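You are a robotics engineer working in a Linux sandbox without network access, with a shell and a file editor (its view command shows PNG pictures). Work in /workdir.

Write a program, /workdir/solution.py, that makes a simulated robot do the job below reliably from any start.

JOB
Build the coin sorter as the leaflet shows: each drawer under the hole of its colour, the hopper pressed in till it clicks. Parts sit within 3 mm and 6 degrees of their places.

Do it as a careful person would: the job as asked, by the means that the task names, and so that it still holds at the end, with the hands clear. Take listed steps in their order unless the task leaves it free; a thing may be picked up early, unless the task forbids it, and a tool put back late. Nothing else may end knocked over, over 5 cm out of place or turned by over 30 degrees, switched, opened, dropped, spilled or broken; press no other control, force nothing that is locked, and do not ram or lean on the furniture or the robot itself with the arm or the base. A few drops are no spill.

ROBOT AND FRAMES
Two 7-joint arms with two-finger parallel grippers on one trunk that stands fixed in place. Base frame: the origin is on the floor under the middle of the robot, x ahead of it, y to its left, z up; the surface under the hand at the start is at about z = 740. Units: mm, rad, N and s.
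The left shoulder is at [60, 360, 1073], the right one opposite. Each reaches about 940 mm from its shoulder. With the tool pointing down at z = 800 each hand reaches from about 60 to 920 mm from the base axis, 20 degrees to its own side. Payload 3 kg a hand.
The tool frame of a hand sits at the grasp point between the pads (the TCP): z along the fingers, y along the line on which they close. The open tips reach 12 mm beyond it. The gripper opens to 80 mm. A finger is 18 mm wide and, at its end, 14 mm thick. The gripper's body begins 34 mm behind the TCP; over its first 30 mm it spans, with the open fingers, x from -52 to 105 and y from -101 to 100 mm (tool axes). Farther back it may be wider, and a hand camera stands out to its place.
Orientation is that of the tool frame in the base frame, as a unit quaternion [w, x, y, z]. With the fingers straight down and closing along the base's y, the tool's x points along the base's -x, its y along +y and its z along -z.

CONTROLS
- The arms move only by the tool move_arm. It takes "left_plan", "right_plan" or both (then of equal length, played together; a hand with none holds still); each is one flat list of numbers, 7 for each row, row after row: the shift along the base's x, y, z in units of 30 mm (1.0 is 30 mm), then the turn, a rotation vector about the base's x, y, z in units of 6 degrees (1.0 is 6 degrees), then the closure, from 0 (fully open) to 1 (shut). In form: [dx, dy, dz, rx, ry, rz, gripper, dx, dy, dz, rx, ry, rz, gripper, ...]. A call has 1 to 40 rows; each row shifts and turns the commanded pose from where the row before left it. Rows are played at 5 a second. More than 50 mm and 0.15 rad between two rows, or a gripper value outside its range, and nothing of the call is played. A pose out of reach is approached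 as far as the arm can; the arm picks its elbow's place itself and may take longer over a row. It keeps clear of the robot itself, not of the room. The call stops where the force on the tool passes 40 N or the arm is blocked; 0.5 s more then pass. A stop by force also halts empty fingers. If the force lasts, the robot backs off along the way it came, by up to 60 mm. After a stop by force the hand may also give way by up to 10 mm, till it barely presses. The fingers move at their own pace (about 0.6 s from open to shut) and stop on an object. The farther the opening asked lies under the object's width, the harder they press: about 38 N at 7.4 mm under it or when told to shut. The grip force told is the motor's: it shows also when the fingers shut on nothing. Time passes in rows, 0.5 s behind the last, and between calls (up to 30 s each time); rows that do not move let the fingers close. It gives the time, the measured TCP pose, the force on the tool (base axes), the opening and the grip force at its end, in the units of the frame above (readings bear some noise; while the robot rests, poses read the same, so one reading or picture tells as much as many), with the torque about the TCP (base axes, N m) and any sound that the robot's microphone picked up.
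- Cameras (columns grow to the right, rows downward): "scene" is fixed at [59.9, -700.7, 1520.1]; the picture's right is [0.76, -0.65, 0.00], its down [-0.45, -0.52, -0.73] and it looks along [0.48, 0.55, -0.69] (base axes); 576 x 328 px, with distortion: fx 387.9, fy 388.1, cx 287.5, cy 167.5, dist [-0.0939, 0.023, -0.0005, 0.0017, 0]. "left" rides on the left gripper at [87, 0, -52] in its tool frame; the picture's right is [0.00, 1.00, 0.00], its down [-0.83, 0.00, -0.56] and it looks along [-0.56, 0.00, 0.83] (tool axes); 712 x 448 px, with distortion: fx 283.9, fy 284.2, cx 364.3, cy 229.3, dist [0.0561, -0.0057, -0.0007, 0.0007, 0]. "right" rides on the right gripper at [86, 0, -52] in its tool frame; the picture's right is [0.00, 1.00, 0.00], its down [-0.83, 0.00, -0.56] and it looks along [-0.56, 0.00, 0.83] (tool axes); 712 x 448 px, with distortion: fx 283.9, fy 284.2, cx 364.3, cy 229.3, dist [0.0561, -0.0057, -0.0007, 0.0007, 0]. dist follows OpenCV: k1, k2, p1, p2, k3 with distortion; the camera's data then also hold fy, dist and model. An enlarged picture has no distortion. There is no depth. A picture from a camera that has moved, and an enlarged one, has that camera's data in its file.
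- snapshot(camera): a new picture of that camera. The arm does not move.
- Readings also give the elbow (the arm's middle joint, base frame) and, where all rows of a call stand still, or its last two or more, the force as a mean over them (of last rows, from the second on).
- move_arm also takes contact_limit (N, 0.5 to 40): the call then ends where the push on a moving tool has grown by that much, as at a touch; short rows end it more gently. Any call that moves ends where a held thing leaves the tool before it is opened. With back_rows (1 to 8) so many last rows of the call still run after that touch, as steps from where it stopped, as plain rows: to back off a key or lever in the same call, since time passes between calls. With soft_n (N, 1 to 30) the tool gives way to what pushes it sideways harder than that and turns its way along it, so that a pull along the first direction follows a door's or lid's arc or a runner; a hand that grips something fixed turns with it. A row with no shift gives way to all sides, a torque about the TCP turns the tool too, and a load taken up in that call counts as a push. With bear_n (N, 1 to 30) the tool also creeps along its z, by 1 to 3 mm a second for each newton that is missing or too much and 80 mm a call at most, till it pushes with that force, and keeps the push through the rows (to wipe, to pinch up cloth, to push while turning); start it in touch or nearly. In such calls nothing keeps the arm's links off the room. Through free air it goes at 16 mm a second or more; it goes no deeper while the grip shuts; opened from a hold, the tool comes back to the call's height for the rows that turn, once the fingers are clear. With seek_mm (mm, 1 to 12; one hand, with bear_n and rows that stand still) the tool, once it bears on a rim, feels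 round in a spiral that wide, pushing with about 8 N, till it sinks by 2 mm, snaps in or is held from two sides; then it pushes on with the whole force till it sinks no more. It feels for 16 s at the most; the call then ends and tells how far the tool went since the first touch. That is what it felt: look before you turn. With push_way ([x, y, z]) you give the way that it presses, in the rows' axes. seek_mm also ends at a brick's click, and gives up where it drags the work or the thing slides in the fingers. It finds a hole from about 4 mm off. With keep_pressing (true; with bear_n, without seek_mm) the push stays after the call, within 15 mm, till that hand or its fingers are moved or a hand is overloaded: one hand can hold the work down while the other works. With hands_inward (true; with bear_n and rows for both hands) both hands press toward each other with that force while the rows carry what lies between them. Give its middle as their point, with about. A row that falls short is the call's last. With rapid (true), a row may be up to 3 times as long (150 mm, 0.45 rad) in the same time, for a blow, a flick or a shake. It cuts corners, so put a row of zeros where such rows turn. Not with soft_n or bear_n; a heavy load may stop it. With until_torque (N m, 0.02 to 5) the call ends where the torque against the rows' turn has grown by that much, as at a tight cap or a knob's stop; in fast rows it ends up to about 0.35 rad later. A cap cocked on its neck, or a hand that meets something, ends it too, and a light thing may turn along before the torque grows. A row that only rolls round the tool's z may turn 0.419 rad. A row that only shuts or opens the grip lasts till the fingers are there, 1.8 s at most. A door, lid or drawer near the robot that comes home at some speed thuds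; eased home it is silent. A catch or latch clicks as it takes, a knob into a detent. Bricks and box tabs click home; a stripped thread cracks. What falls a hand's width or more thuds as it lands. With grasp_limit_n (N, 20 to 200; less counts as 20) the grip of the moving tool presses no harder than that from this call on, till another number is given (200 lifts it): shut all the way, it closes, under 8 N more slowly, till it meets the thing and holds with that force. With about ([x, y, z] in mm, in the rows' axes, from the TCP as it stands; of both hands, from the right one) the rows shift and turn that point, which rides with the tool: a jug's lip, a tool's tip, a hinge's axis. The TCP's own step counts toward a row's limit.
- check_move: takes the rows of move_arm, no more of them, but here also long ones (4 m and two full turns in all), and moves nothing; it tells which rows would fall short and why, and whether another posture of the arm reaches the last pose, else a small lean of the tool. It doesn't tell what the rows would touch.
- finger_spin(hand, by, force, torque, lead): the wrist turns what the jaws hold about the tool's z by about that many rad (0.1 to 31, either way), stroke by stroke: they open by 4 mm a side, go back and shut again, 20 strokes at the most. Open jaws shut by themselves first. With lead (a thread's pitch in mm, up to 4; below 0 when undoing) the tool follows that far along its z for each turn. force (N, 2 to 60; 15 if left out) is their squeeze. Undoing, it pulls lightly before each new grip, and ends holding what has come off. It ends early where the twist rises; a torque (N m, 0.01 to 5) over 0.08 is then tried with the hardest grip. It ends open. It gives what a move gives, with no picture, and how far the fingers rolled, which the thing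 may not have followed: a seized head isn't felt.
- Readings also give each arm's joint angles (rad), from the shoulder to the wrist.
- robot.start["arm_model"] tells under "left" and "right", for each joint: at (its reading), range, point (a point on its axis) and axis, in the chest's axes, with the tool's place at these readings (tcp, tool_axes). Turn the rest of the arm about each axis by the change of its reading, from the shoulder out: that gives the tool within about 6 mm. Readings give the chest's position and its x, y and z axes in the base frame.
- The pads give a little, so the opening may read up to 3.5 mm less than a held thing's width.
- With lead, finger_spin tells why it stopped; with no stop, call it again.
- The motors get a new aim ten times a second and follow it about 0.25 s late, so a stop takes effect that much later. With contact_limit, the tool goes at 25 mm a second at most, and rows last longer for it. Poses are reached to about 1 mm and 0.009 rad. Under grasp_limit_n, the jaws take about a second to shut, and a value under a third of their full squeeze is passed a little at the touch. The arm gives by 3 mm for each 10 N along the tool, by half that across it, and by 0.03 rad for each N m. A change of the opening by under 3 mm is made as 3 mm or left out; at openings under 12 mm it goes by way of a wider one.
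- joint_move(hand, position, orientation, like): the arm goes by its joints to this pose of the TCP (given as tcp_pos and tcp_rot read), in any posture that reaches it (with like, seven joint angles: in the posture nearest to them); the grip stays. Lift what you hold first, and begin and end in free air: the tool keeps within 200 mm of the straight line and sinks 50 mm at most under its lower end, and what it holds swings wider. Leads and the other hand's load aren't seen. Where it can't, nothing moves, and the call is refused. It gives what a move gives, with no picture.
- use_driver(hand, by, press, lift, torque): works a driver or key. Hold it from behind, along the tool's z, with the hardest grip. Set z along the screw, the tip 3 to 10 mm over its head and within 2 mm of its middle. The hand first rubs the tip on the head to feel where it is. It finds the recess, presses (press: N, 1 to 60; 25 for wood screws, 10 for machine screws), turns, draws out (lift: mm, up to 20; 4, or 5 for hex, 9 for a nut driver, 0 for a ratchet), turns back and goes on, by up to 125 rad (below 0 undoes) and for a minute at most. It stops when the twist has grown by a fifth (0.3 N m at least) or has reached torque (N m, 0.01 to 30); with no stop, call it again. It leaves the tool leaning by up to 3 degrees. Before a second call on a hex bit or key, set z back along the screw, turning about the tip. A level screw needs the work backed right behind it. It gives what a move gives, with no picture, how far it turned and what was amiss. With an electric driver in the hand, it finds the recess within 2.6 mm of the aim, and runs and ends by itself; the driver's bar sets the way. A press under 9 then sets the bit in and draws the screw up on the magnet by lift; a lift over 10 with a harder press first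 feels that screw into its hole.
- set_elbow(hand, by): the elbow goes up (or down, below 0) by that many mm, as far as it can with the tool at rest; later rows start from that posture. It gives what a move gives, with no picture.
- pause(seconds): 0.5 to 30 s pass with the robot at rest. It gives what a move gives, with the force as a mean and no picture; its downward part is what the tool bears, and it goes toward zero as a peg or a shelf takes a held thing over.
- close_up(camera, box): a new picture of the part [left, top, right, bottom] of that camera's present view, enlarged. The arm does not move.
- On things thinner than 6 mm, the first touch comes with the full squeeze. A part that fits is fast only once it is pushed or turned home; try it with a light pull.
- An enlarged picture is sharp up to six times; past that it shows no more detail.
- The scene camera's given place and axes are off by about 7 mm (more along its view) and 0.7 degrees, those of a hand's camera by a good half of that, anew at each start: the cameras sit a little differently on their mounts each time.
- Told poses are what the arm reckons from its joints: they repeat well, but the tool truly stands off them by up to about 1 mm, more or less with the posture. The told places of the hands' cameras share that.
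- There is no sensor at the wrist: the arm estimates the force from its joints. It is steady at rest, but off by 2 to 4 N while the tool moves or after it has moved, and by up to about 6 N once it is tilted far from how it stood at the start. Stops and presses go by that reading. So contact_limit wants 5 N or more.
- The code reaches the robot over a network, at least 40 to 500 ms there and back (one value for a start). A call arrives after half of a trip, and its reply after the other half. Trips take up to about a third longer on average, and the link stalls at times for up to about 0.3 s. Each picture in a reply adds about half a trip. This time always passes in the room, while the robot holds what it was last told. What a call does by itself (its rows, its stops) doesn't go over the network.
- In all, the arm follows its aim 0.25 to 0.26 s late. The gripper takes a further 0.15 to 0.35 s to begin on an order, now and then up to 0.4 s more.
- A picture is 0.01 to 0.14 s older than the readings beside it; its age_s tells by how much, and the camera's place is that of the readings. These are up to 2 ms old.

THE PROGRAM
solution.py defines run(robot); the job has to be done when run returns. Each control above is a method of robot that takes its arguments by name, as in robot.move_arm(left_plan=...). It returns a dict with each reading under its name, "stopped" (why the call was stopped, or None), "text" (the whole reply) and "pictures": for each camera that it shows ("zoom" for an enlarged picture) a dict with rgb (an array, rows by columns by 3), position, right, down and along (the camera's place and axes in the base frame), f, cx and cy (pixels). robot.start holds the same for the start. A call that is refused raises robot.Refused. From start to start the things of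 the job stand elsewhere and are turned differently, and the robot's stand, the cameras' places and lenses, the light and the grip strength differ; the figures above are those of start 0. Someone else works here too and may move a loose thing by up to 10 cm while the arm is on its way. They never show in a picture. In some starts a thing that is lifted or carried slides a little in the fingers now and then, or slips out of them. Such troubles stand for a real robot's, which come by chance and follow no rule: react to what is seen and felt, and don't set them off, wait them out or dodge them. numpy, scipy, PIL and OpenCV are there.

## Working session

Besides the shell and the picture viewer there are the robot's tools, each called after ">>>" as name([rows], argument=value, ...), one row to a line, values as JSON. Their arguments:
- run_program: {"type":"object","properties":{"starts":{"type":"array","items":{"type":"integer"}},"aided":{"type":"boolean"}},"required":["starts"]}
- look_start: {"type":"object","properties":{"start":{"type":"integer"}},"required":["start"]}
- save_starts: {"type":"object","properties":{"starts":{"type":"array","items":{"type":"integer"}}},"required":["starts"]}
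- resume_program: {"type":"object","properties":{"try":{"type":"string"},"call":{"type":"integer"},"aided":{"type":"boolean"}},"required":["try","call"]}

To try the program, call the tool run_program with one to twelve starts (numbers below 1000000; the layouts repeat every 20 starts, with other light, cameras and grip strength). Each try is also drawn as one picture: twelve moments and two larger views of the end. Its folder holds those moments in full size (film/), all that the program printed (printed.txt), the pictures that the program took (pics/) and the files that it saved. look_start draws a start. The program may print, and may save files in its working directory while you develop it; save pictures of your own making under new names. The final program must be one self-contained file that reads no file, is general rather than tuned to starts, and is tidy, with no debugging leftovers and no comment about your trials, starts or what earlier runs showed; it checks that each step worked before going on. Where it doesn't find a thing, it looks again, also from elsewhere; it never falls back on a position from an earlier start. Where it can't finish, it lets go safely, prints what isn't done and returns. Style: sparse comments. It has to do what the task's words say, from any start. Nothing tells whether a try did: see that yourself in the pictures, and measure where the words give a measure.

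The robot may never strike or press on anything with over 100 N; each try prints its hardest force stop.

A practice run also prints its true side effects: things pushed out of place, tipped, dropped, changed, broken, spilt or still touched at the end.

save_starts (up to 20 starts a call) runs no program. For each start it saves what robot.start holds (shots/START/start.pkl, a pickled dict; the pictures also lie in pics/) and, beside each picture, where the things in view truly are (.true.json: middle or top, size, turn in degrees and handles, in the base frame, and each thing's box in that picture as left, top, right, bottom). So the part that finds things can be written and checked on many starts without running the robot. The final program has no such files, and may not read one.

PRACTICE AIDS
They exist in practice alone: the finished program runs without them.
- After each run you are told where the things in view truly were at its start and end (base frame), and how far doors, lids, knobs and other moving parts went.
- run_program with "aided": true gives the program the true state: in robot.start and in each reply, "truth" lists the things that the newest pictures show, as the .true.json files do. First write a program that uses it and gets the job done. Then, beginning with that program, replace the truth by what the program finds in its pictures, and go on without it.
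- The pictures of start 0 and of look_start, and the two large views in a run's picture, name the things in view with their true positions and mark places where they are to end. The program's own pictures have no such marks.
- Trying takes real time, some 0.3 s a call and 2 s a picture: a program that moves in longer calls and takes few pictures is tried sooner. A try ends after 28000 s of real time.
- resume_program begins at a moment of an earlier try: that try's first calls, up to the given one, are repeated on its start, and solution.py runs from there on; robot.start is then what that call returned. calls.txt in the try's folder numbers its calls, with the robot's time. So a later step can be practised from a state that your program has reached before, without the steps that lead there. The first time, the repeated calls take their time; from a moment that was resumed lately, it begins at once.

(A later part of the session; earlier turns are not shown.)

View /workdir/m.png

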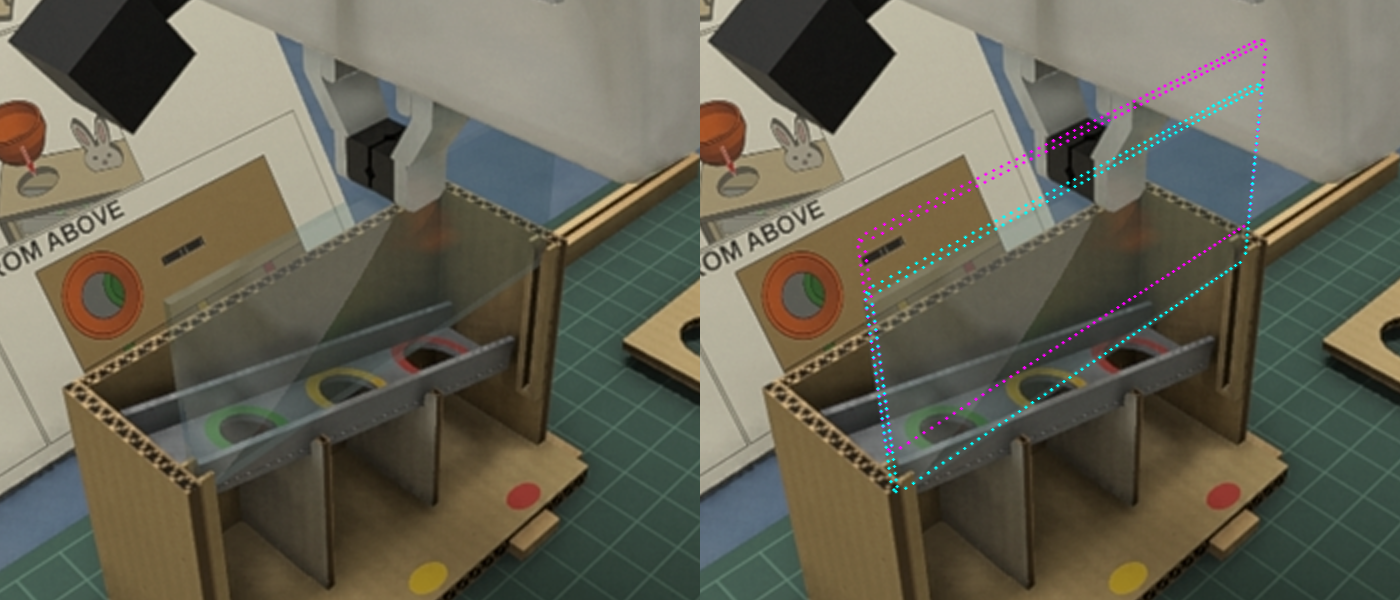

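```bash
cd /workdir && wc -l src/*.py && cat src/10_geom.py src/20_kit.py
```

```text
  123 src/10_geom.py
  251 src/20_kit.py
  226 src/30_vision.py
  216 src/40_arm.py
  148 src/50_cell.py
  368 src/60_build.py
 1332 total
"""Build the coin sorter: dividers, ramp, pane, drawers, lid, hopper.

Lengths are mm, angles degrees, poses 4x4 matrices. The case frame has its origin on
the middle of the case's floor, x toward the back wall and y toward the green bay.
"""
import itertools
from collections import namedtuple
from contextlib import suppress

import cv2
import numpy as np
from scipy.optimize import least_squares
from scipy.spatial.transform import Rotation


class Trouble(Exception):
    """A step did not work out."""


class Slipped(Exception):
    """A part has left the fingers."""


# ---------------------------------------------------------------- geometry

def at(x=0.0, y=0.0, z=0.0):
    T = np.eye(4)
    T[:3, 3] = x, y, z
    return T


def twist(move, turn):
    T = at(*move)
    T[:3, :3] = Rotation.from_rotvec(turn, degrees=True).as_matrix()
    return T


def rx(a):
    return twist((0, 0, 0), (a, 0, 0))


def ry(a):
    return twist((0, 0, 0), (0, a, 0))


def rz(a):
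    return twist((0, 0, 0), (0, 0, a))


inv, norm = np.linalg.inv, np.linalg.norm
DOWN = ry(180)


def put(T, points):
    return np.asarray(points, float) @ T[:3, :3].T + T[:3, 3]


def delta(A, B):
    """Shift and turn, in base axes, that take pose A to pose B."""
    return B[:3, 3] - A[:3, 3], Rotation.from_matrix(B[:3, :3] @ A[:3, :3].T).as_rotvec(degrees=True)


def near(A, B, mm, degrees):
    move, turn = delta(A, B)
    return norm(move) <= mm and norm(turn) <= degrees


def nudged(T, move, turn, about=None):
    about = T[:3, 3] if about is None else about
    return twist(about + move, turn) @ at(*-about) @ T


def route(stops, step=8.0):
    """Poses along straight lines from stop to stop."""
    poses = [stops[0]]
    for A, B in itertools.pairwise(stops):
        move, turn = delta(A, B)
        n = int(np.ceil(max(norm(move), 2.5 * norm(turn)) / step))
        poses += [nudged(A, move * k / n, turn * k / n) for k in range(1, n + 1)]
    return poses


def box(xs, ys, zs):
    """A box is the matrix that maps the cube from -1 to 1 onto it."""
    spans = np.array([xs, ys, zs], float)
    return at(*spans.mean(1)) @ np.diag([*np.ptp(spans, axis=1) / 2, 1])


CUBE = np.array(list(itertools.product((-1, 1), repeat=3)), float)
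NOTHING = np.zeros((0, 4, 4))


def corners(boxes):
    return np.vstack([put(b, CUBE) for b in boxes])


def clearance(A, B, enough=60.0):
    """Least gap between two sets of boxes, by separating axes."""
    d = B[None, :, :3, 3] - A[:, None, :3, 3]
    size_a, size_b = norm(A[:, :3, :3], axis=(1, 2)), norm(B[:, :3, :3], axis=(1, 2))
    i, j = np.nonzero(norm(d, axis=2) - size_a[:, None] - size_b < enough)
    if not len(i):
        return enough
    a, b = A[i, :3, :3].swapaxes(1, 2), B[j, :3, :3].swapaxes(1, 2)
    axes = np.concatenate([a, b, np.cross(a[:, :, None], b[:, None]).reshape(-1, 9, 3), d[i, j, None]], 1)
    axes /= norm(axes, axis=2, keepdims=True) + 1e-9
    reach = np.abs(axes @ np.concatenate([a, b], 1).swapaxes(1, 2)).sum(2)
    gaps = np.abs(axes @ d[i, j, :, None])[..., 0] - reach
    return min(enough, np.where(norm(axes, axis=2) > 0.5, gaps, -1e3).max(1).min())


def in_sight(points, eye, boxes, skin=0.15):
    """Which points the eye sees past the boxes, these shrunk by skin."""
    if not len(boxes):
        return np.ones(len(points), bool)
    W = inv(boxes)
    half = (1 - skin / norm(boxes[:, :3, :3], axis=1))[:, None]
    start = points @ W[:, :3, :3].swapaxes(1, 2) + W[:, None, :3, 3]
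    ray = (W[:, :3, :3] @ eye + W[:, :3, 3])[:, None] - start + 1e-12
    a, b = (-half - start) / ray, (half - start) / ray
    return ~(np.minimum(a, b).max(2).clip(0) < np.maximum(a, b).min(2).clip(None, 1)).any(0)


# ---------------------------------------------------------------- the kit

class Shape:
    """Solid boxes, and points with directions along the edges that a camera can see."""

    def __init__(self):
        self.boxes, self.points, self.ways = NOTHING, np.zeros((0, 3)), np.zeros((0, 3))

    def solid(self, xs, ys, zs):
        self.boxes = np.vstack([self.boxes, [box(xs, ys, zs)]])

    def edges(self, *path, step=3.0):
        for a, b in itertools.pairwise(np.array(path, float)):
            n = max(2, round(norm(b - a) / step))
            t = np.linspace(0, 1, n + 2)[1:-1, None]
            self.points = np.vstack([self.points, a + t * (b - a)])
            self.ways = np.vstack([self.ways, [(b - a) / norm(b - a)] * n])

    def outline(self, polygon, z, step=3.0):
        self.edges(*[(x, y, z) for x, y in [*polygon, polygon[0]]], step=step)

    def prism(self, polygon, zs, step=3.0):
        for z in zs:
            self.outline(polygon, z, step)
        for x, y in polygon:
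            self.edges((x, y, zs[0]), (x, y, zs[1]), step=step)

    def ring(self, x, y, z, radius, aspect=1.0, n=28):
        a = np.arange(n) * 2 * np.pi / n
        ways = np.c_[-np.sin(a), aspect * np.cos(a), 0 * a]
        self.points = np.vstack([self.points, radius * np.c_[np.cos(a), aspect * np.sin(a), 0 * a] + (x, y, z)])
        self.ways = np.vstack([self.ways, ways / norm(ways, axis=1)[:, None]])


def rectangle(xs, ys):
    return [(xs[0], ys[0]), (xs[1], ys[0]), (xs[1], ys[1]), (xs[0], ys[1])]


MAT, RIM = -10.2, 107.7
BAYS = {"green": 59.33, "yellow": 0.0, "red": -59.33}
DOTS_X, SLOT_X, SLOT_Y = -35.95, 12.85, 29.65


def case_shape():
    s = Shape()
    s.solid((-45, 44.8), (-92.7, 92.7), (MAT, 0))
    s.solid((38.8, 44.8), (-92.7, 92.7), (0, RIM))
    s.edges((-22, 92.7, 0), (-45, 92.7, 0), (-45, -92.7, 0), (-22, -92.7, 0), step=4)
    s.edges((-22, 86.8, 0), (38.8, 86.8, 0), (38.8, -86.8, 0), (-22, -86.8, 0), step=6)
    s.outline([(-22, 92.7), (44.8, 92.7), (44.8, -92.7), (-22, -92.7),
               (-22, -86.8), (38.8, -86.8), (38.8, 86.8), (-22, 86.8)], RIM, step=5)
    for side in (1, -1):
        s.solid((-22, 44.8), (side * 86.8, side * 92.7), (0, RIM))
        s.solid((-21.2, -18.1), (side * 81.9, side * 86.8), (30, RIM))
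        s.solid((-14.1, -10.9), (side * 81.9, side * 86.8), (30, RIM))
        s.edges((-22, side * 86.8, 28), (-22, side * 86.8, 0), (-22, side * 92.7, 0),
                (-22, side * 92.7, RIM), step=5)
        s.outline(rectangle((-2.28, 27.95), (side * SLOT_Y - 2.13, side * SLOT_Y + 2.13)), 0)
    for y in BAYS.values():
        s.ring(DOTS_X, y, 0, 5.89, 1.5, 20)
    return s


def finger_marks():
    """The borders of the black pads on the open fingers, in the tool frame."""
    s = Shape()
    for a, b in (((9.05, 49.15, 10.8), (9.55, 49.1, -4.3)), ((7.9, 47.95, -6.1), (-8, 47.95, -6.1)),
                 ((9.1, 47.9, -6), (8.4, 54, -5.7)), ((6.65, 40, 11.1), (7.9, 53.5, 10.4))):
        for side in (1, -1):
            s.edges(*np.array([a, b]) * (1, side, 1), step=1.5)
    return s


CASE, FINGER_MARKS = case_shape(), finger_marks()
HOLDERS = {"tall divider": at(46.2, 164.6) @ box((-7.3, 7.3), (-30.7, 30.7), (MAT, 8.5)),
           "short divider": at(-38.7, 164.6) @ box((-7.3, 7.3), (-30.7, 30.7), (MAT, 8.5)),
           "pane": at(65.8, -262.0) @ box((-6.8, 6.8), (-90.8, 90.8), (MAT, 5.8))}
BOARD = np.array(
    [box((-214, 96), (-380, 380), (MAT - 7, MAT)), box((-330, 500), (-800, 800), (MAT - 200, MAT - 7))]
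    + list(HOLDERS.values())
    + [at(-119, y) @ box((-15, 15), (-4, 4), (MAT, MAT + 11)) for y in (182, 312)]
    + [at(-44, y) @ box((-25, 25), (-4, 4), (MAT, MAT + 10)) for y in (-226, -298)])


def grid(xs, ys, z):
    return np.array([(x, y, z) for x in xs for y in ys], float)


def circle(x, y, z, radius, n=10):
    a = np.arange(n) * 2 * np.pi / n
    return np.c_[np.cos(a), np.sin(a), 0 * a] * radius + (x, y, z)


Grasp = namedtuple("Grasp", "pose width opening cost")


def pinch(point, yaw, tilt, width, opening, cost=0.0):
    """A grasp from above, turned by yaw; a positive tilt lifts the camera's side of the hand."""
    return Grasp(at(*point) @ rz(yaw) @ ry(tilt) @ DOWN, width, opening, cost)


class Part(Shape):
    """A piece of the kit.

    seat is its place in the case frame; stations are the shifts from there at which it is lined up
    on the way in, and run_in those it is then pushed through.
    grasps can put it in; spare grasps only serve to lay it down afresh.
    paint lists (points, colour, weight): where it shows a colour or, if the weight is negative, must not.
    """
    paint, spare, stored, lying, round, clear_sight = (), (), None, 0.0, False, 0.6
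    opaque, watch, foot, turns, landmark = True, (), 0.0, (0, 45, -45), CASE

    def __init__(self, name, seat, stations, run_in):
        super().__init__()
        self.name, self.seat, self.stations, self.run_in = name, seat, np.array(stations), np.array(run_in)

    def keep_in_holder(self, pose, holder):
        """The part starts in a holder of the board; stand is what shows of the two."""
        self.stored, self.stand = pose, Shape()
        if self.opaque:
            self.stand.boxes, self.stand.points, self.stand.ways = self.boxes, self.points, self.ways
        for a, b in itertools.pairwise(put(inv(pose) @ holder, CUBE[[1, 3, 7, 5, 1]])):
            self.stand.edges(a, b, step=norm(b - a) / 30)


class Divider(Part):
    """Origin between the tips of its ears, x along the sheet."""
    watch = ((95, 55), (85, 50), (75, 45))

    def __init__(self, name, height, side):
        super().__init__(name, at(SLOT_X, side * SLOT_Y, height),
                         [(-8, 0, 125), (-0.3, 0, height - 13)], [(-0.3, 0, -1)])
        self.solid((-25.5, 25.5), (-2, 2), (-height, -9))
        self.solid((-13.5, 13.5), (-2, 2), (-height - 9, -height))
        half = [(0, -9), (19.3, -9), (19.3, -3), (21.2, 0), (25.5, 0), (25.5, -height),
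                (14.9, -height), (14.9, -height - 6.5), (12.4, -height - 9), (0, -height - 9)]
        for side in (1, -1):
            self.solid((side * 19.9, side * 25.5), (-2, 2), (-9, 0))
            for y in (2, -2):
                self.edges(*[(side * x, y, z) for x, z in half])
            self.edges((side * 25.5, -2, 0), (side * 25.5, 2, 0), step=1)
        self.keep_in_holder(at(*HOLDERS[name][:2, 3], MAT + 11 + height) @ rz(-90), HOLDERS[name])
        self.grasps = [pinch((-19, 0, -17), 180, tilt, 4, 22, abs(tilt - 64) / 5) for tilt in (64, 60, 68, 56)]


class Ramp(Part):
    """Origin under its middle, x from the green end to the red."""
    turns = (-90, -45, 0)
    HOLES = {"green": (-43.5, 11.0), "yellow": (7.5, 12.5), "red": (58.5, 14.0)}

    def __init__(self):
        super().__init__("ramp", at(SLOT_X, 0, 61.5) @ rz(-90) @ ry(15.1) @ at(-2),
                         [(0, 3, 78), (0, 0, 29)], [(0, 0, -2)])
        self.solid((-86, 86), (-18.9, 18.9), (0, 3.2))
        for side in (1, -1):
            self.solid((-86, 86), (side * 16, side * 18.9), (0, 15))
            self.outline(rectangle((-86, 86), (side * 16, side * 18.9)), 15, 5)
            self.edges((-86, side * 18.9, 15), (-86, side * 18.9, 0), (86, side * 18.9, 0), (86, side * 18.9, 15), step=5)
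            self.edges((side * 86, -16, 3.2), (side * 86, 16, 3.2))
        self.paint = [(grid((-80, -70, -20, 32, 82), (-9, 0, 9), 3), "grey", 2),
                      (grid(range(-80, 81, 16), (-17.5, 17.5), 12), "grey", 1),
                      (np.r_[grid(range(-80, 81, 20), (-29, 29), 7), grid((-95, 95), (-9, 0, 9), 3)], "grey", -1)]
        for colour, (x, radius) in self.HOLES.items():
            self.ring(x, 0, 3.2, radius)
            self.ring(x, 0, 3.2, radius + 5)
            self.paint.append((circle(x, 0, 3.2, radius + 2.2, 8), colour, 1))
        self.grasps = [pinch((x, -17.45, 17 + abs(tilt) / 9), yaw, tilt, 2.9, 18, abs(x + 15) / 20 + abs(tilt) / 6 + yaw / 90)
                       for x in (-10, -15, -20, -45, -52, -60) for yaw in (0, 180) for tilt in (0, -8, 8)]
        self.spare = [pinch((x, 0, 15 + abs(tilt) / 9), yaw, tilt, 37.8, 54, abs(x) / 20 + abs(tilt) / 6)
                      for x in range(-60, 61, 15) for yaw in (0, 180) for tilt in (0, -20, 20)]


class Pane(Part):
    """Origin on the middle of its top edge."""
    opaque, watch = False, ((25, 62), (35, 55), (45, 55), (30, 45))

    def __init__(self):
        super().__init__("pane", at(-16.1, 0, 32.5 + 75), [(0, 0, 84)], [(0, 0, -1)])
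        self.solid((-1.5, 1.5), (-85.7, 85.7), (-75, 0))
        self.prism(rectangle((-1.5, 1.5), (-85.7, 85.7)), (-75, 0))
        self.keep_in_holder(at(*HOLDERS["pane"][:2, 3], MAT + 2 + 75), HOLDERS["pane"])
        self.grasps = [pinch((0, 0, -9), yaw, 0, 3, 22) for yaw in (90, -90)]


class Drawer(Part):
    """Origin under the middle of its tray, the handle toward -x."""

    def __init__(self, colour):
        super().__init__(colour + " drawer", at(11.8, BAYS[colour], 0), [(-64, 0, 8)],
                         [(-63, 0, -0.3), (-40, 0, -0.3), (-0.5, 0, 0)])
        self.solid((-27, 22), (-26.65, 26.65), (0, 28))
        self.solid((22, 27), (-23.65, 23.65), (0, 28))
        self.solid((-43.7, -27), (-4, 4), (5.7, 26.3))
        self.prism([(-27, -26.65), (22, -26.65), (27, -23.65), (27, 23.65), (22, 26.65), (-27, 26.65)], (0, 28))
        self.outline(rectangle((-23.9, 23.9), (-23.55, 23.55)), 28)
        self.prism(rectangle((-43.7, -27), (-4, 4)), (5.7, 26.3), 2)
        self.paint = [(grid((-24, -8, 8, 24), (-24, -8, 8, 24), 27), colour, 3),
                      (grid((-41, -37, -33), (0,), 24), colour, 1),
                      (grid((-41, -36), (-22, -13, 13, 22), 20), colour, -1),
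                      (np.r_[grid((-20, 0, 20), (-35, 35), 20), grid((35,), (-20, 0, 20), 20)], colour, -2)]
        self.grasps = [pinch((-42.5, 0, z), 180, tilt, 8, 24, abs(tilt - 34) / 3 + (z - 20) / 3)
                       for tilt in (34, 31, 37) for z in (20, 23)]
        sides = [((x, 0, 22), yaw, 53.3, 68, 0) for x in (-12, 0, 10) for yaw in (0, 180)]
        walls = [((x, y, 24), yaw, 3.1, 18, 1) for x in (-6, 6) for y in (-25.1, 25.1) for yaw in (0, 180)]
        ends = [((25.5, 0, 24), yaw, 3.1, 18, 1) for yaw in (90, -90)] + [((-39, 0, 22), yaw, 8, 24, 1) for yaw in (0, 180)]
        self.spare = [pinch(point, yaw, tilt, width, opening, cost + abs(tilt) / 10)
                      for point, yaw, width, opening, cost in sides + walls + ends for tilt in (0, -15, 15, 30)]


class Lid(Part):
    """Origin under the middle of its plate."""
    HOLE, lying, foot, turns = (1.5, 59.8), 10.0, 6.0, (0, 90)

    def __init__(self):
        super().__init__("lid", at(11.5, 0, RIM), [(-66, 0, 20), (0, 0, 14)], [(0, 0, -1)])
        self.solid((-33.5, 33.5), (-92.7, 92.7), (0, 6))
        self.solid((-1.5, 4.5), (-21, 13), (6, 56))
        self.prism(rectangle((-33.5, 33.5), (-92.7, 92.7)), (0, 6), 4)
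        self.ring(*self.HOLE, 6, 17.7, n=40)
        self.paint = [(grid((-28, 28), range(-87, 88, 29), 6), "card", 2),
                      (np.r_[circle(*self.HOLE, 6, 24), circle(1.5, -60, 6, 10, 5)], "card", 2),
                      (circle(*self.HOLE, 5, 9, 6), "card", -1.5),
                      (np.r_[grid((-41, 41), range(-87, 88, 29), 4), grid((-20, 0, 20), (-100, 100), 4)], "card", -2)]
        self.grasps = [pinch((1.5, -3.8, 27), yaw, tilt, 6, 26, tilt / 8 + (yaw > 0)) for yaw in (-90, 90) for tilt in (0, 12)]


class Hopper(Part):
    """Origin under its neck."""
    round = True

    def __init__(self, lid):
        super().__init__("hopper", lid.seat @ at(*lid.HOLE), [(0, 0, 17)], [(0, 0, 1.5)])
        self.landmark = Shape()
        self.landmark.boxes, self.landmark.points, self.landmark.ways = lid.seat @ lid.boxes, put(lid.seat, lid.points), lid.ways
        wall = [box((24.3, 26.4), (-6, 6), (20, 29.7)), box((15, 17), (-4, 4), (0, 6)),
                at(20.5, 0, 13) @ ry(34) @ box((-1, 1), (-5, 5), (-8.5, 8.5))]
        self.boxes = np.vstack([rz(turn) @ np.array(wall) for turn in range(0, 360, 30)])
        self.ring(0, 0, 30, 27, n=48)
        self.ring(0, 0, 30, 23.8, n=48)
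        self.ring(0, 0, 0, 14.4, n=32)
        self.paint = [(circle(0, 0, 30, 25, 16), "orange", 2), (circle(0, 0, 25, 36, 12), "orange", -1)]
        self.grasps = [pinch((0, 0, 26), yaw, 0, 54, 74, yaw > 0) for yaw in (-90, 90)]


TALL, SHORT = Divider("tall divider", 78, 1), Divider("short divider", 62, -1)
RAMP, PANE, LID = Ramp(), Pane(), Lid()
HOPPER = Hopper(LID)
DRAWERS = [Drawer(colour) for colour in BAYS]
LOOSE = [RAMP, *DRAWERS, LID, HOPPER]
```

```bash
cd /workdir && cat src/30_vision.py src/40_arm.py
```

```text
# ---------------------------------------------------------------- seeing

class View:
    """An undistorted picture with the pose of its camera."""

    def __init__(self, picture, mount=np.eye(4), hands=NOTHING, gain=1.0):
        self.rgb = (picture["rgb"] * gain).astype(np.float32)
        self.f, self.centre = picture["f"], np.array([picture["cx"], picture["cy"]])
        self.size = np.array(self.rgb.shape[1::-1])
        self.told = at(*picture["position"])
        axes = np.array([picture["right"], picture["down"], picture["along"]]).T
        self.told[:3, :3] = Rotation.from_matrix(axes).as_matrix()
        self.hands = hands
        self.place(self.told @ mount)

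    def place(self, pose):
        self.pose, self.eye, self.axes = pose, pose[:3, 3], pose[:3, :3]

    def project(self, points):
        p = (points - self.eye) @ self.axes
        depth = np.maximum(p[..., 2], 1.0)
        return self.centre + self.f * p[..., :2] / depth[..., None], depth

    def on_level(self, pixel, z):
        ray = self.axes @ np.append((pixel - self.centre) / self.f, 1)
        return self.eye + ray * (z - self.eye[2]) / ray[2]

    def inside(self, pixels, border=4):
        return ((pixels > border) & (pixels < self.size - border)).all(-1)

    def sample(self, image, pixels):
        pixels = pixels.astype(np.float32)
        return cv2.remap(image, pixels[..., 0], pixels[..., 1], cv2.INTER_LINEAR, borderMode=cv2.BORDER_REPLICATE)

    def visible_edges(self, shape, T, others):
        """Indices and image normals of the shape's edge points that this view shows."""
        points = put(T, shape.points)
        pixels, depth = self.project(points)
        way = self.project(points + shape.ways @ T[:3, :3].T)[0] - pixels
        length = norm(way, axis=1)
        i = np.nonzero(self.inside(pixels) & (length > 0.25 * self.f / depth))[0]
        i = i[in_sight(points[i], self.eye, np.vstack([T @ shape.boxes, others]))]
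        i = i[in_sight(points[i], self.eye, self.hands, skin=-1.0)]
        return i, way[i, ::-1] * (-1, 1) / length[i, None]

    def edge_candidates(self, pixels, normals, reach, length=3.0):
        """Offsets and strengths of the three best edges across each point, averaged along the edge."""
        step = max(0.5, reach / 14)
        image = cv2.GaussianBlur(self.rgb, (0, 0), max(0.8, step))
        offsets = np.arange(-np.ceil(reach / step) - 2, np.ceil(reach / step) + 3) * step
        grid = pixels[:, None] + offsets[:, None] * normals[:, None]
        along = normals[:, None, ::-1] * (-1, 1)
        profile = np.mean([self.sample(image, grid + k * along) for k in np.linspace(-length, length, 7)], 0)
        slope = norm(profile[:, 2:] - profile[:, :-2], axis=2)
        a, b, c = slope[:, :-2], slope[:, 1:-1], slope[:, 2:]
        peaks = np.where((b >= a) & (b > c), b, 0)
        places = offsets[2:-2] + step * (0.5 * (a - c) / np.minimum(a - 2 * b + c, -1e-6)).clip(-1, 1)
        best = np.argsort(-peaks, axis=1)[:, :3]
        return np.take_along_axis(places, best, 1), np.take_along_axis(peaks, best, 1)


def fit(shape, T, views, others=NOTHING, reach=3.0, slack=(20, 20, 20, 20, 20, 20), axes=np.eye(4), contrast=10.0):
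    """Pull a shape onto the edges in the views; slack (in axes) says how far it may go.

    Returns the pose and the share of its visible edge points that lie on an edge.
    """
    start, pivot = T, shape.points.mean(0)
    stiff = np.kron(np.eye(2), axes[:3, :3].T) / np.array(slack, float)[:, None]
    stiff = stiff.T @ stiff
    reaches = [reach * 0.55 ** k for k in range(8) if reach * 0.55 ** k > 0.7] + [0.6, 0.6]
    for mm in reaches:
        found = []
        for view in views:
            i, normals = view.visible_edges(shape, T, others)
            if len(i):
                pixels, depth = view.project(put(T, shape.points[i]))
                scale = view.f / np.median(depth)
                span = max(2.0, mm * scale)
                offsets, strength = view.edge_candidates(pixels, normals, span, max(3.0, 2 * scale))
                trust = (strength / contrast - 0.15).clip(0, 1) * (1 + strength / contrast) ** 0.15
                found.append((view, i, normals, (pixels * normals).sum(1)[:, None] + offsets, trust, span, scale))
        if sum(len(f[1]) for f in found) < 12:
            return start, 0.0
        for soften in (1.0, 0.7, 0.5, 0.35, 0.25):
            middle = put(T, pivot)
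            moved = np.r_[middle - put(start, pivot), delta(start, T)[1]]
            H, g, hits = stiff.copy(), stiff @ moved, []
            for view, i, normals, places, trust, span, scale in found:
                points = put(T, shape.points[i])
                pixels, depth = view.project(points)
                errors = (pixels * normals).sum(1)[:, None] - places
                weights = trust / (1 + (errors / max(0.8, soften * span)) ** 2) ** 2
                pick = np.arange(len(i)), weights.argmax(1)
                pull = np.c_[view.f * normals, -((pixels - view.centre) * normals).sum(1)] @ view.axes.T
                pull /= depth[:, None]
                J = np.c_[pull, np.radians(np.cross(points - middle, pull))]
                w = weights[pick] / (0.5 + (0.3 * scale) ** 2)
                H, g = H + J.T @ (J * w[:, None]), g + J.T @ (w * errors[pick])
                hits.append((trust * (np.abs(errors) < max(0.9, 0.35 * scale))).max(1).clip(0, 0.5) * 2)
            step = -np.linalg.solve(H, g)
            T = nudged(T, step[:3], step[3:], middle)
    return T, np.concatenate(hits).mean()


def best_guesses(shape, guesses, view, others=NOTHING, blur=1.0, count=3, contrast=10.0):
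    """The few distinct poses among many whose edges lie best on those of the view."""
    i, normals = view.visible_edges(shape, guesses[len(guesses) // 2], others)
    if len(i) < 12:
        return [guesses[len(guesses) // 2]]
    keep = slice(None, None, len(i) // 160 + 1)
    points, normals = shape.points[i[keep]], normals[keep]
    scale = view.f / view.project(guesses[0][:3, 3])[1]
    image = cv2.GaussianBlur(view.rgb, (0, 0), 1.0)
    gx, gy = cv2.Sobel(image, -1, 1, 0) / 8, cv2.Sobel(image, -1, 0, 1) / 8
    bins = np.round(np.arctan2(normals[:, 1], normals[:, 0]) * 12 / np.pi).astype(int) % 12
    pixels = view.project(points @ guesses[:, :3, :3].swapaxes(1, 2) + guesses[:, None, :3, 3])[0]
    pixels = pixels.round().astype(int).clip(0, view.size - 1)
    score = np.zeros(len(guesses))
    for k in set(bins):
        c, s = np.cos(k * np.pi / 12), np.sin(k * np.pi / 12)
        edge = ((norm(gx * c + gy * s, axis=2) - norm(gy * c - gx * s, axis=2)) / contrast).clip(0, 1)
        edge = cv2.GaussianBlur(edge.astype(np.float32), (0, 0), max(0.8, 0.6 * blur * scale))
        score += edge[pixels[:, bins == k, 1], pixels[:, bins == k, 0]].sum(1)
    return distinct(guesses, score, count, 2.5 * blur, 3 * blur)


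def spread(T, axes, **ranges):
    """Poses around T: a grid of (limit, step) along x, y, z and about a, b, c of a frame."""
    grids = [np.arange(-ranges[k][0], ranges[k][0] + 1e-6, ranges[k][1]) if k in ranges else [0.0] for k in "xyzabc"]
    grid = np.array(list(itertools.product(*grids)))
    moves = np.tile(np.eye(4), (len(grid), 1, 1))
    moves[:, :3, 3] = grid[:, :3]
    moves[:, :3, :3] = Rotation.from_rotvec(grid[:, 3:], degrees=True).as_matrix()
    return axes @ moves @ inv(axes) @ T


def search(shape, guesses, views, others=NOTHING, blur=1.0, contrast=10.0, **options):
    starts = best_guesses(shape, guesses, views[0], others, blur, contrast=contrast)
    return max((fit(shape, T, views, others, 2 * blur, contrast=contrast, **options) for T in starts),
               key=lambda result: result[1])


def tints(rgb):
    """Masks of the kit's colours in a white-balanced picture."""
    h, s, v = cv2.split(cv2.cvtColor(cv2.GaussianBlur(rgb, (0, 0), 0.7) / 255, cv2.COLOR_RGB2HSV))
    return {"green": (h > 80) & (h < 135) & (s > 0.33),
            "yellow": (h > 39) & (h < 66) & (s > 0.54),
            "red": ((h < 12) | (h > 335)) & (s > 0.4),
            "orange": (h > 13) & (h < 36) & (s > 0.6),
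            "card": (h > 26) & (h < 55) & (s > 0.22) & (s < 0.58) & (v > 0.25),
            "grey": (s < 0.13) & (v > 0.22)}


def paint_maps(view, hiders):
    """For each colour +1 where it is, -1 where it is not and 0 where the view is blocked."""
    free = np.ones(view.rgb.shape[:2], np.float32)
    for b in np.vstack([hiders, view.hands]):
        pixels, depth = view.project(put(b, CUBE))
        if depth.min() > 5:
            cv2.fillConvexPoly(free, cv2.convexHull(pixels.round().astype(np.int32)), 0)
    free[[0, -1]] = free[:, [0, -1]] = 0
    maps = {colour: cv2.GaussianBlur(mask * np.float32(2) - 1, (0, 0), 1.0) * free
            for colour, mask in tints(view.rgb).items()}
    return {**maps, "free": free}


def paint_score(part, poses, view, maps):
    score = 0
    for points, colour, weight in part.paint:
        pixels = view.project(points @ poses[:, :3, :3].swapaxes(1, 2) + poses[:, None, :3, 3])[0]
        pixels = pixels.round().astype(int).clip(0, view.size - 1)
        score = score + weight * maps[colour][pixels[..., 1], pixels[..., 0]].mean(1)
    return score / sum(abs(weight) for _, _, weight in part.paint)


def distinct(poses, scores, count, mm, degrees):
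    chosen = []
    for k in np.argsort(-scores)[:400]:
        if len(chosen) < count and not any(near(poses[k], T, mm, degrees) for T in chosen):
            chosen.append(poses[k])
    return chosen


def exposure(part, T, view, maps):
    """The share of a part that lies in the open part of the view."""
    pixels = view.project(put(T, np.vstack([points for points, _, _ in part.paint])))[0]
    return view.sample(maps["free"], pixels[None]).mean()


def detect(part, view, maps, case, hiders):
    """The pose in which a loose part best explains the view, and how well it does."""
    points, colour, _ = part.paint[0]
    places = put(case, grid(range(-280, 150, 5), range(-480, 481, 5), MAT + part.lying))
    pixels = view.project(places + (0, 0, points[0, 2]))[0]
    span = round(50 * view.f / (view.eye[2] - places[0, 2]))
    plenty = cv2.blur(maps[colour].clip(0), (span, span))
    places = places[view.inside(pixels) & (view.sample(plenty, pixels[None])[0] > 0.2)]
    if not len(places):
        return None, 0.0
    turns = [0] if part.round else range(0, 360, 8)
    poses = np.repeat([rz(turn) for turn in turns], len(places), 0)
    poses[:, :3, 3] = np.tile(places, (len(turns), 1))
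    results = []
    for T in distinct(poses, paint_score(part, poses, view, maps), 4, 15, 30):
        around = spread(T, T, x=(6, 1.5), y=(6, 1.5), c=(6, 2))
        T = around[paint_score(part, around, view, maps).argmax()]
        if paint_score(part, T[None], view, maps)[0] > 0.3:
            T, score = search(part, spread(T, T @ at(z=10), x=(3, 1.5), y=(4.5, 1.5), z=(8, 4), a=(16, 8), b=(10, 5)),
                              [view], hiders, 1.5, slack=(10, 10, 5, 6, 6, 6))
            results.append((T, (score + paint_score(part, T[None], view, maps)[0]) / 2))
    return max(results, key=lambda result: result[1], default=(None, 0.0))


def find_dots(view, level):
    """A rough pose of the case from the three coloured dots on its apron."""
    spots, masks = [], tints(view.rgb)
    for colour in BAYS:
        _, _, stats, centres = cv2.connectedComponentsWithStats(masks[colour].astype(np.uint8))
        places = [view.on_level(c, level) for c in centres[1:]]
        spots.append([p for p, area in zip(places, stats[1:, 4]) if 50 < area * (norm(p - view.eye) / view.f) ** 2 < 400])
    for green, yellow, red in itertools.product(*spots):
        row = green - red
        if abs(norm(row) - 2 * BAYS["green"]) < 9 and norm(green + red - 2 * yellow) < 8:
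            yield at(*(green + red) / 2) @ rz(np.degrees(np.arctan2(-row[0], row[1]))) @ at(-DOTS_X)


# ---------------------------------------------------------------- the arms

LENS = at(87, 0, -52) @ ry(-34) @ rz(90)
HAND = np.array([box((-21, 21), (-102, 102), (-60, -34)), box((-31, 31), (-104, 104), (-105, -60)),
                 box((-52, -28), (-18, 18), (-84, -48)), box((-44, 44), (-92, 92), (-200, -112)),
                 at(95, 0, -68) @ ry(-34) @ box((-13, 13), (-14, 14), (-13, 13)),
                 at(56, 0, -84) @ ry(-25) @ box((-30, 30), (-5, 5), (-5, 5))])
FINGER = np.array([box((-9, 9), (0, 14), (-8, 12)), box((-10, 10), (3, 20), (-16, -8)),
                   box((-11, 11), (8, 26), (-34, -16))])


def fingers(width):
    one = at(y=width / 2) @ FINGER
    return np.vstack([one, rz(180) @ one])


def hand_boxes(width):
    return np.vstack([fingers(width), HAND])


def aimed(target, distance, yaw, slant):
    """Tool pose whose camera looks at target, slant degrees off the vertical, toward yaw."""
    return at(*target) @ rz(yaw) @ ry(34 - slant) @ DOWN @ ry(-34) @ at(z=-distance) @ rz(90) @ inv(LENS)


class Arm:
    def __init__(self, robot, name):
        self.robot, self.name, self.side = robot, name, 1 if name == "left" else -1
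        model = robot.start["arm_model"][name]
        chest = at(*robot.start["chest position"])
        chest[:3, :3] = np.array(robot.start["chest axes"]).T
        self.zero, self.limits = np.array(model["at"]), np.array(model["range"])
        self.pivots = put(chest, model["point"])
        self.spins = np.array(model["axis"]) @ chest[:3, :3].T
        self.spins /= norm(self.spins, axis=1)[:, None]
        self.tool = at(*model["tcp"])
        self.tool[:3, :3] = np.array(model["tool_axes"]).T
        self.tool = chest @ self.tool
        self.mount, self.drift, self.gain = np.eye(4), np.eye(4), 1.0
        self.held = self.hold = self.grasp = None
        self.sounds = []
        self.read(robot.start)
        self.grip = float(np.clip(1 - self.width / 80, 0, 1))

    def read(self, reply):
        self.reply = reply
        self.pose = at(*reply[self.name + "_tcp_pos"])
        self.pose[:3, :3] = Rotation.from_quat(np.roll(reply[self.name + "_tcp_rot"], -1)).as_matrix()
        self.joints = np.array(reply[self.name + "_joint angles"])
        self.width = reply[self.name + "_grip_width"]
        self.force = np.array(reply[self.name + "_ft_force"])
        self.sounds += [reply["heard"]] if reply.get("heard") else []
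        if self.held and self.width < 0.8 * self.grasp.width - 1.2:
            raise Slipped(self)
        return reply["stopped"]

    def forward(self, q):
        """Tool poses, joint places and joint axes for rows of joint angles."""
        turns = Rotation.from_rotvec((self.spins * (q - self.zero)[..., None]).reshape(-1, 3))
        steps = np.tile(np.eye(4), (len(q), 7, 1, 1))
        steps[..., :3, :3] = turns.as_matrix().reshape(-1, 7, 3, 3)
        steps[..., :3, 3] = self.pivots - (steps[..., :3, :3] @ self.pivots[..., None])[..., 0]
        for k in range(1, 7):
            steps[:, k] = steps[:, k - 1] @ steps[:, k]
        places = (steps[..., :3, :3] @ self.pivots[..., None])[..., 0] + steps[..., :3, 3]
        return steps[:, 6] @ self.tool, places, (steps[..., :3, :3] @ self.spins[..., None])[..., 0]

    def solve(self, T, q, rounds=50, comfort=1.0):
        """Joint angles for pose T from rows of first guesses, and the room left to their limits."""
        low, high = self.limits.T
        for k in range(rounds):
            poses, places, spins = self.forward(q)
            error = np.c_[(T[:3, 3] - poses[:, :3, 3]) / 300,
                          Rotation.from_matrix(T[:3, :3] @ poses[:, :3, :3].swapaxes(1, 2)).as_rotvec()]
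            if not comfort and np.abs(error).max() < 1e-3:
                break
            Jt = np.concatenate([np.cross(spins, poses[:, None, :3, 3] - places) / 300, spins], 2)
            J = Jt.swapaxes(1, 2)
            back = Jt @ inv(J @ Jt + 2e-4 * np.eye(6))
            wish = -0.5 * ((2 * q - low - high) / (high - low)) ** 7 - q * (0, 0, 0.08, 0, 0.01, 0, 0)
            wish = wish[..., None] * comfort * (k < rounds - 6)
            step = (back @ (error[..., None] - J @ wish) + wish)[..., 0]
            q = (q + step / np.maximum(1, np.abs(step).max(1, keepdims=True) / 0.4)).clip(low, high)
        return q, np.where(norm(error, axis=1) < 3e-3, np.minimum(q - low, high - q).min(1), -1)

    def follow(self, poses, q):
        """Joint angles along a row of poses for each first posture, and the least room on the way."""
        path, room = [], 9.0
        for T in poses:
            q, left = self.solve(T, q, 6, comfort=0)
            path.append(q)
            room = np.minimum(room, left)
        return np.array(path), room

    def strain(self, q, room):
        return 6 * (0.6 - room).clip(0) + np.abs(q[:, 2])

    def postures(self, T, then=()):
        """Good postures for pose T, best first, from which the poses in then are reached as well."""
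        seeds = [[0.4, 0.5, 0, 2.0, q5, 0.9, q7] for q5 in (-1.5, 0, 1.5) for q7 in (-3, -1.5, 0, 1.5)]
        q, room = self.solve(T, np.array([self.joints, *seeds]))
        if room.max() > 0.12 and len(then):
            room = np.minimum(room, self.follow(route([T, *then], 40), q)[1])
        strain = self.strain(q, room)
        good = []
        for k in np.argsort(strain + 0.15 * np.abs(q - self.joints).max(1)):
            if room[k] > 0.12 and all(np.abs(q[k] - other).max() > 0.4 for _, other in good):
                good.append((strain[k], q[k]))
        return good

    def links(self, places):
        """Boxes round the forearm and the wrist."""
        boxes = []
        for a, b, radius in ((places[3], places[4], 60), (places[4], places[6], 52)):
            turn = Rotation.align_vectors([b - a], [(1, 0, 0)])[0].as_rotvec(degrees=True)
            boxes.append(twist(a, turn) @ box((0, norm(b - a) + 45), (-radius, radius), (-radius, radius)))
        return np.array(boxes)

    def bulk(self):
        """The hand and what it holds, in the tool frame."""
        boxes = hand_boxes(self.width)
        return boxes if self.held is None else np.vstack([boxes, self.hold @ self.held.boxes])

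    def clicked(self):
        return any("snap" in sound or "click" in sound for sound in self.sounds)

    def held_pose(self):
        return self.drift @ self.pose @ self.hold

    def body(self):
        """The hand and the forearm where they are now."""
        return np.vstack([self.pose @ hand_boxes(self.width), self.links(self.forward(self.joints[None])[1][0])])

    def rows(self, move, turn, count, **options):
        row = [float(v) for v in (*move / count / 30, *turn / count / 6, self.grip)]
        for first in range(0, count, 40):
            plan = {self.name + "_plan": row * min(40, count - first)}
            if self.read(self.robot.move_arm(**plan, **options)):
                return False
        return True

    def move(self, T, speed=150.0, **options):
        """Go straight to T; False if the move was stopped."""
        move, turn = delta(self.pose, T)
        return self.rows(move, turn, int(max(norm(move), 5 * norm(turn)) * 5 / speed) + 1, **options)

    def creep(self, T, speed=12.0, limit=7.0):
        """Go to T unless something is in the way; a stop that does not repeat is taken for noise."""
        stop = None
        while not self.move(T, speed, contact_limit=limit):
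            if stop is not None and near(stop, self.pose, 4, 2):
                return False
            stop, speed = self.pose, min(speed, 10.0)
        return True

    def settle(self, T, mm=0.3, degrees=0.2):
        for _ in range(4):
            if near(self.pose, T, mm, degrees) or not self.move(T, 40):
                break

    def set_width(self, width):
        self.grip = float(np.clip(1 - width / 80, 0, 1))
        self.rows(np.zeros(3), np.zeros(3), 2)

    def jump(self, T, q):
        turn = np.roll(Rotation.from_matrix(T[:3, :3]).as_quat(), 1)
        return not self.read(self.robot.joint_move(
            hand=self.name, position=T[:3, 3].tolist(), orientation=turn.tolist(), like=q.tolist()))

    def swing(self, T, q, splits=2):
        """Go to T by the joints, in halves where the robot does not take the way in one."""
        try:
            return self.jump(T, q)
        except self.robot.Refused:
            if not splits:
                raise
        middle = (self.joints + q) / 2
        return self.swing(self.forward(middle[None])[0][0], middle, splits - 1) and self.swing(T, q, splits - 1)

    def rest(self, seconds=0.5):
        self.read(self.robot.pause(seconds=seconds))

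    def look(self, points=None):
        """A picture, enlarged on the given points."""
        self.rest()
        wide = self.robot.start["pictures"][self.name]
        size = np.array(wide["rgb"].shape[1::-1])
        low, high = np.zeros(2), size
        if points is not None:
            p = put(inv(self.pose @ LENS @ self.mount), points)
            p = p[:, :2] / np.maximum(p[:, 2:], 10)
            p *= 1 + wide["dist"][0] * (p ** 2).sum(1, keepdims=True).clip(0, 2)
            pixels = (p * wide["f"] + (wide["cx"], wide["cy"])).clip(0, size)
            span = size * np.clip(((np.ptp(pixels, axis=0) + 50) / size).max(), 0.2, 1)
            low = ((pixels.min(0) + pixels.max(0) - span) / 2).clip(0, size - span)
            high = low + span
        picture = self.robot.close_up(camera=self.name, box=[int(v) for v in (*low, *high)])["pictures"]["zoom"]
        # The camera's place is taken from the tool's, so that the two stay rigid with each other.
        eye = self.pose[:3, 3] - inv(LENS)[:3, 3] @ np.array([picture[axis] for axis in ("right", "down", "along")])
        return View({**picture, "position": eye}, self.mount, self.pose @ fingers(self.width), self.gain)

    def sight_fingers(self):
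        """Where the camera sees the open fingers; their white also sets its colour balance."""
        self.set_width(80)
        view = self.look(corners([self.pose @ box((-12, 14), (-64, 64), (-14, 18))]))
        view.hands = NOTHING
        guesses = spread(self.pose, at(*self.pose[:3, 3]) @ inv(at(*view.eye)) @ view.pose, x=(12, 1), y=(12, 1), z=(21, 3))
        T, score = search(FINGER_MARKS, guesses, [view], contrast=30, slack=(9, 9, 9, 0.6, 0.6, 0.6))
        if score < 0.4:
            return None
        white = view.project(put(T, [(9, y, z) for y in (51.7, -51.7) for z in range(-3, 9)]))[0]
        self.gain = self.gain * np.array((142, 140, 128)) / np.median(view.sample(view.rgb, white[None])[0], 0)
        pads = FINGER_MARKS.points.mean(0) + [(0, 49, 0), (0, -49, 0)]
        return put(inv(view.pose) @ T, pads), put(inv(view.told) @ self.pose, pads)
```

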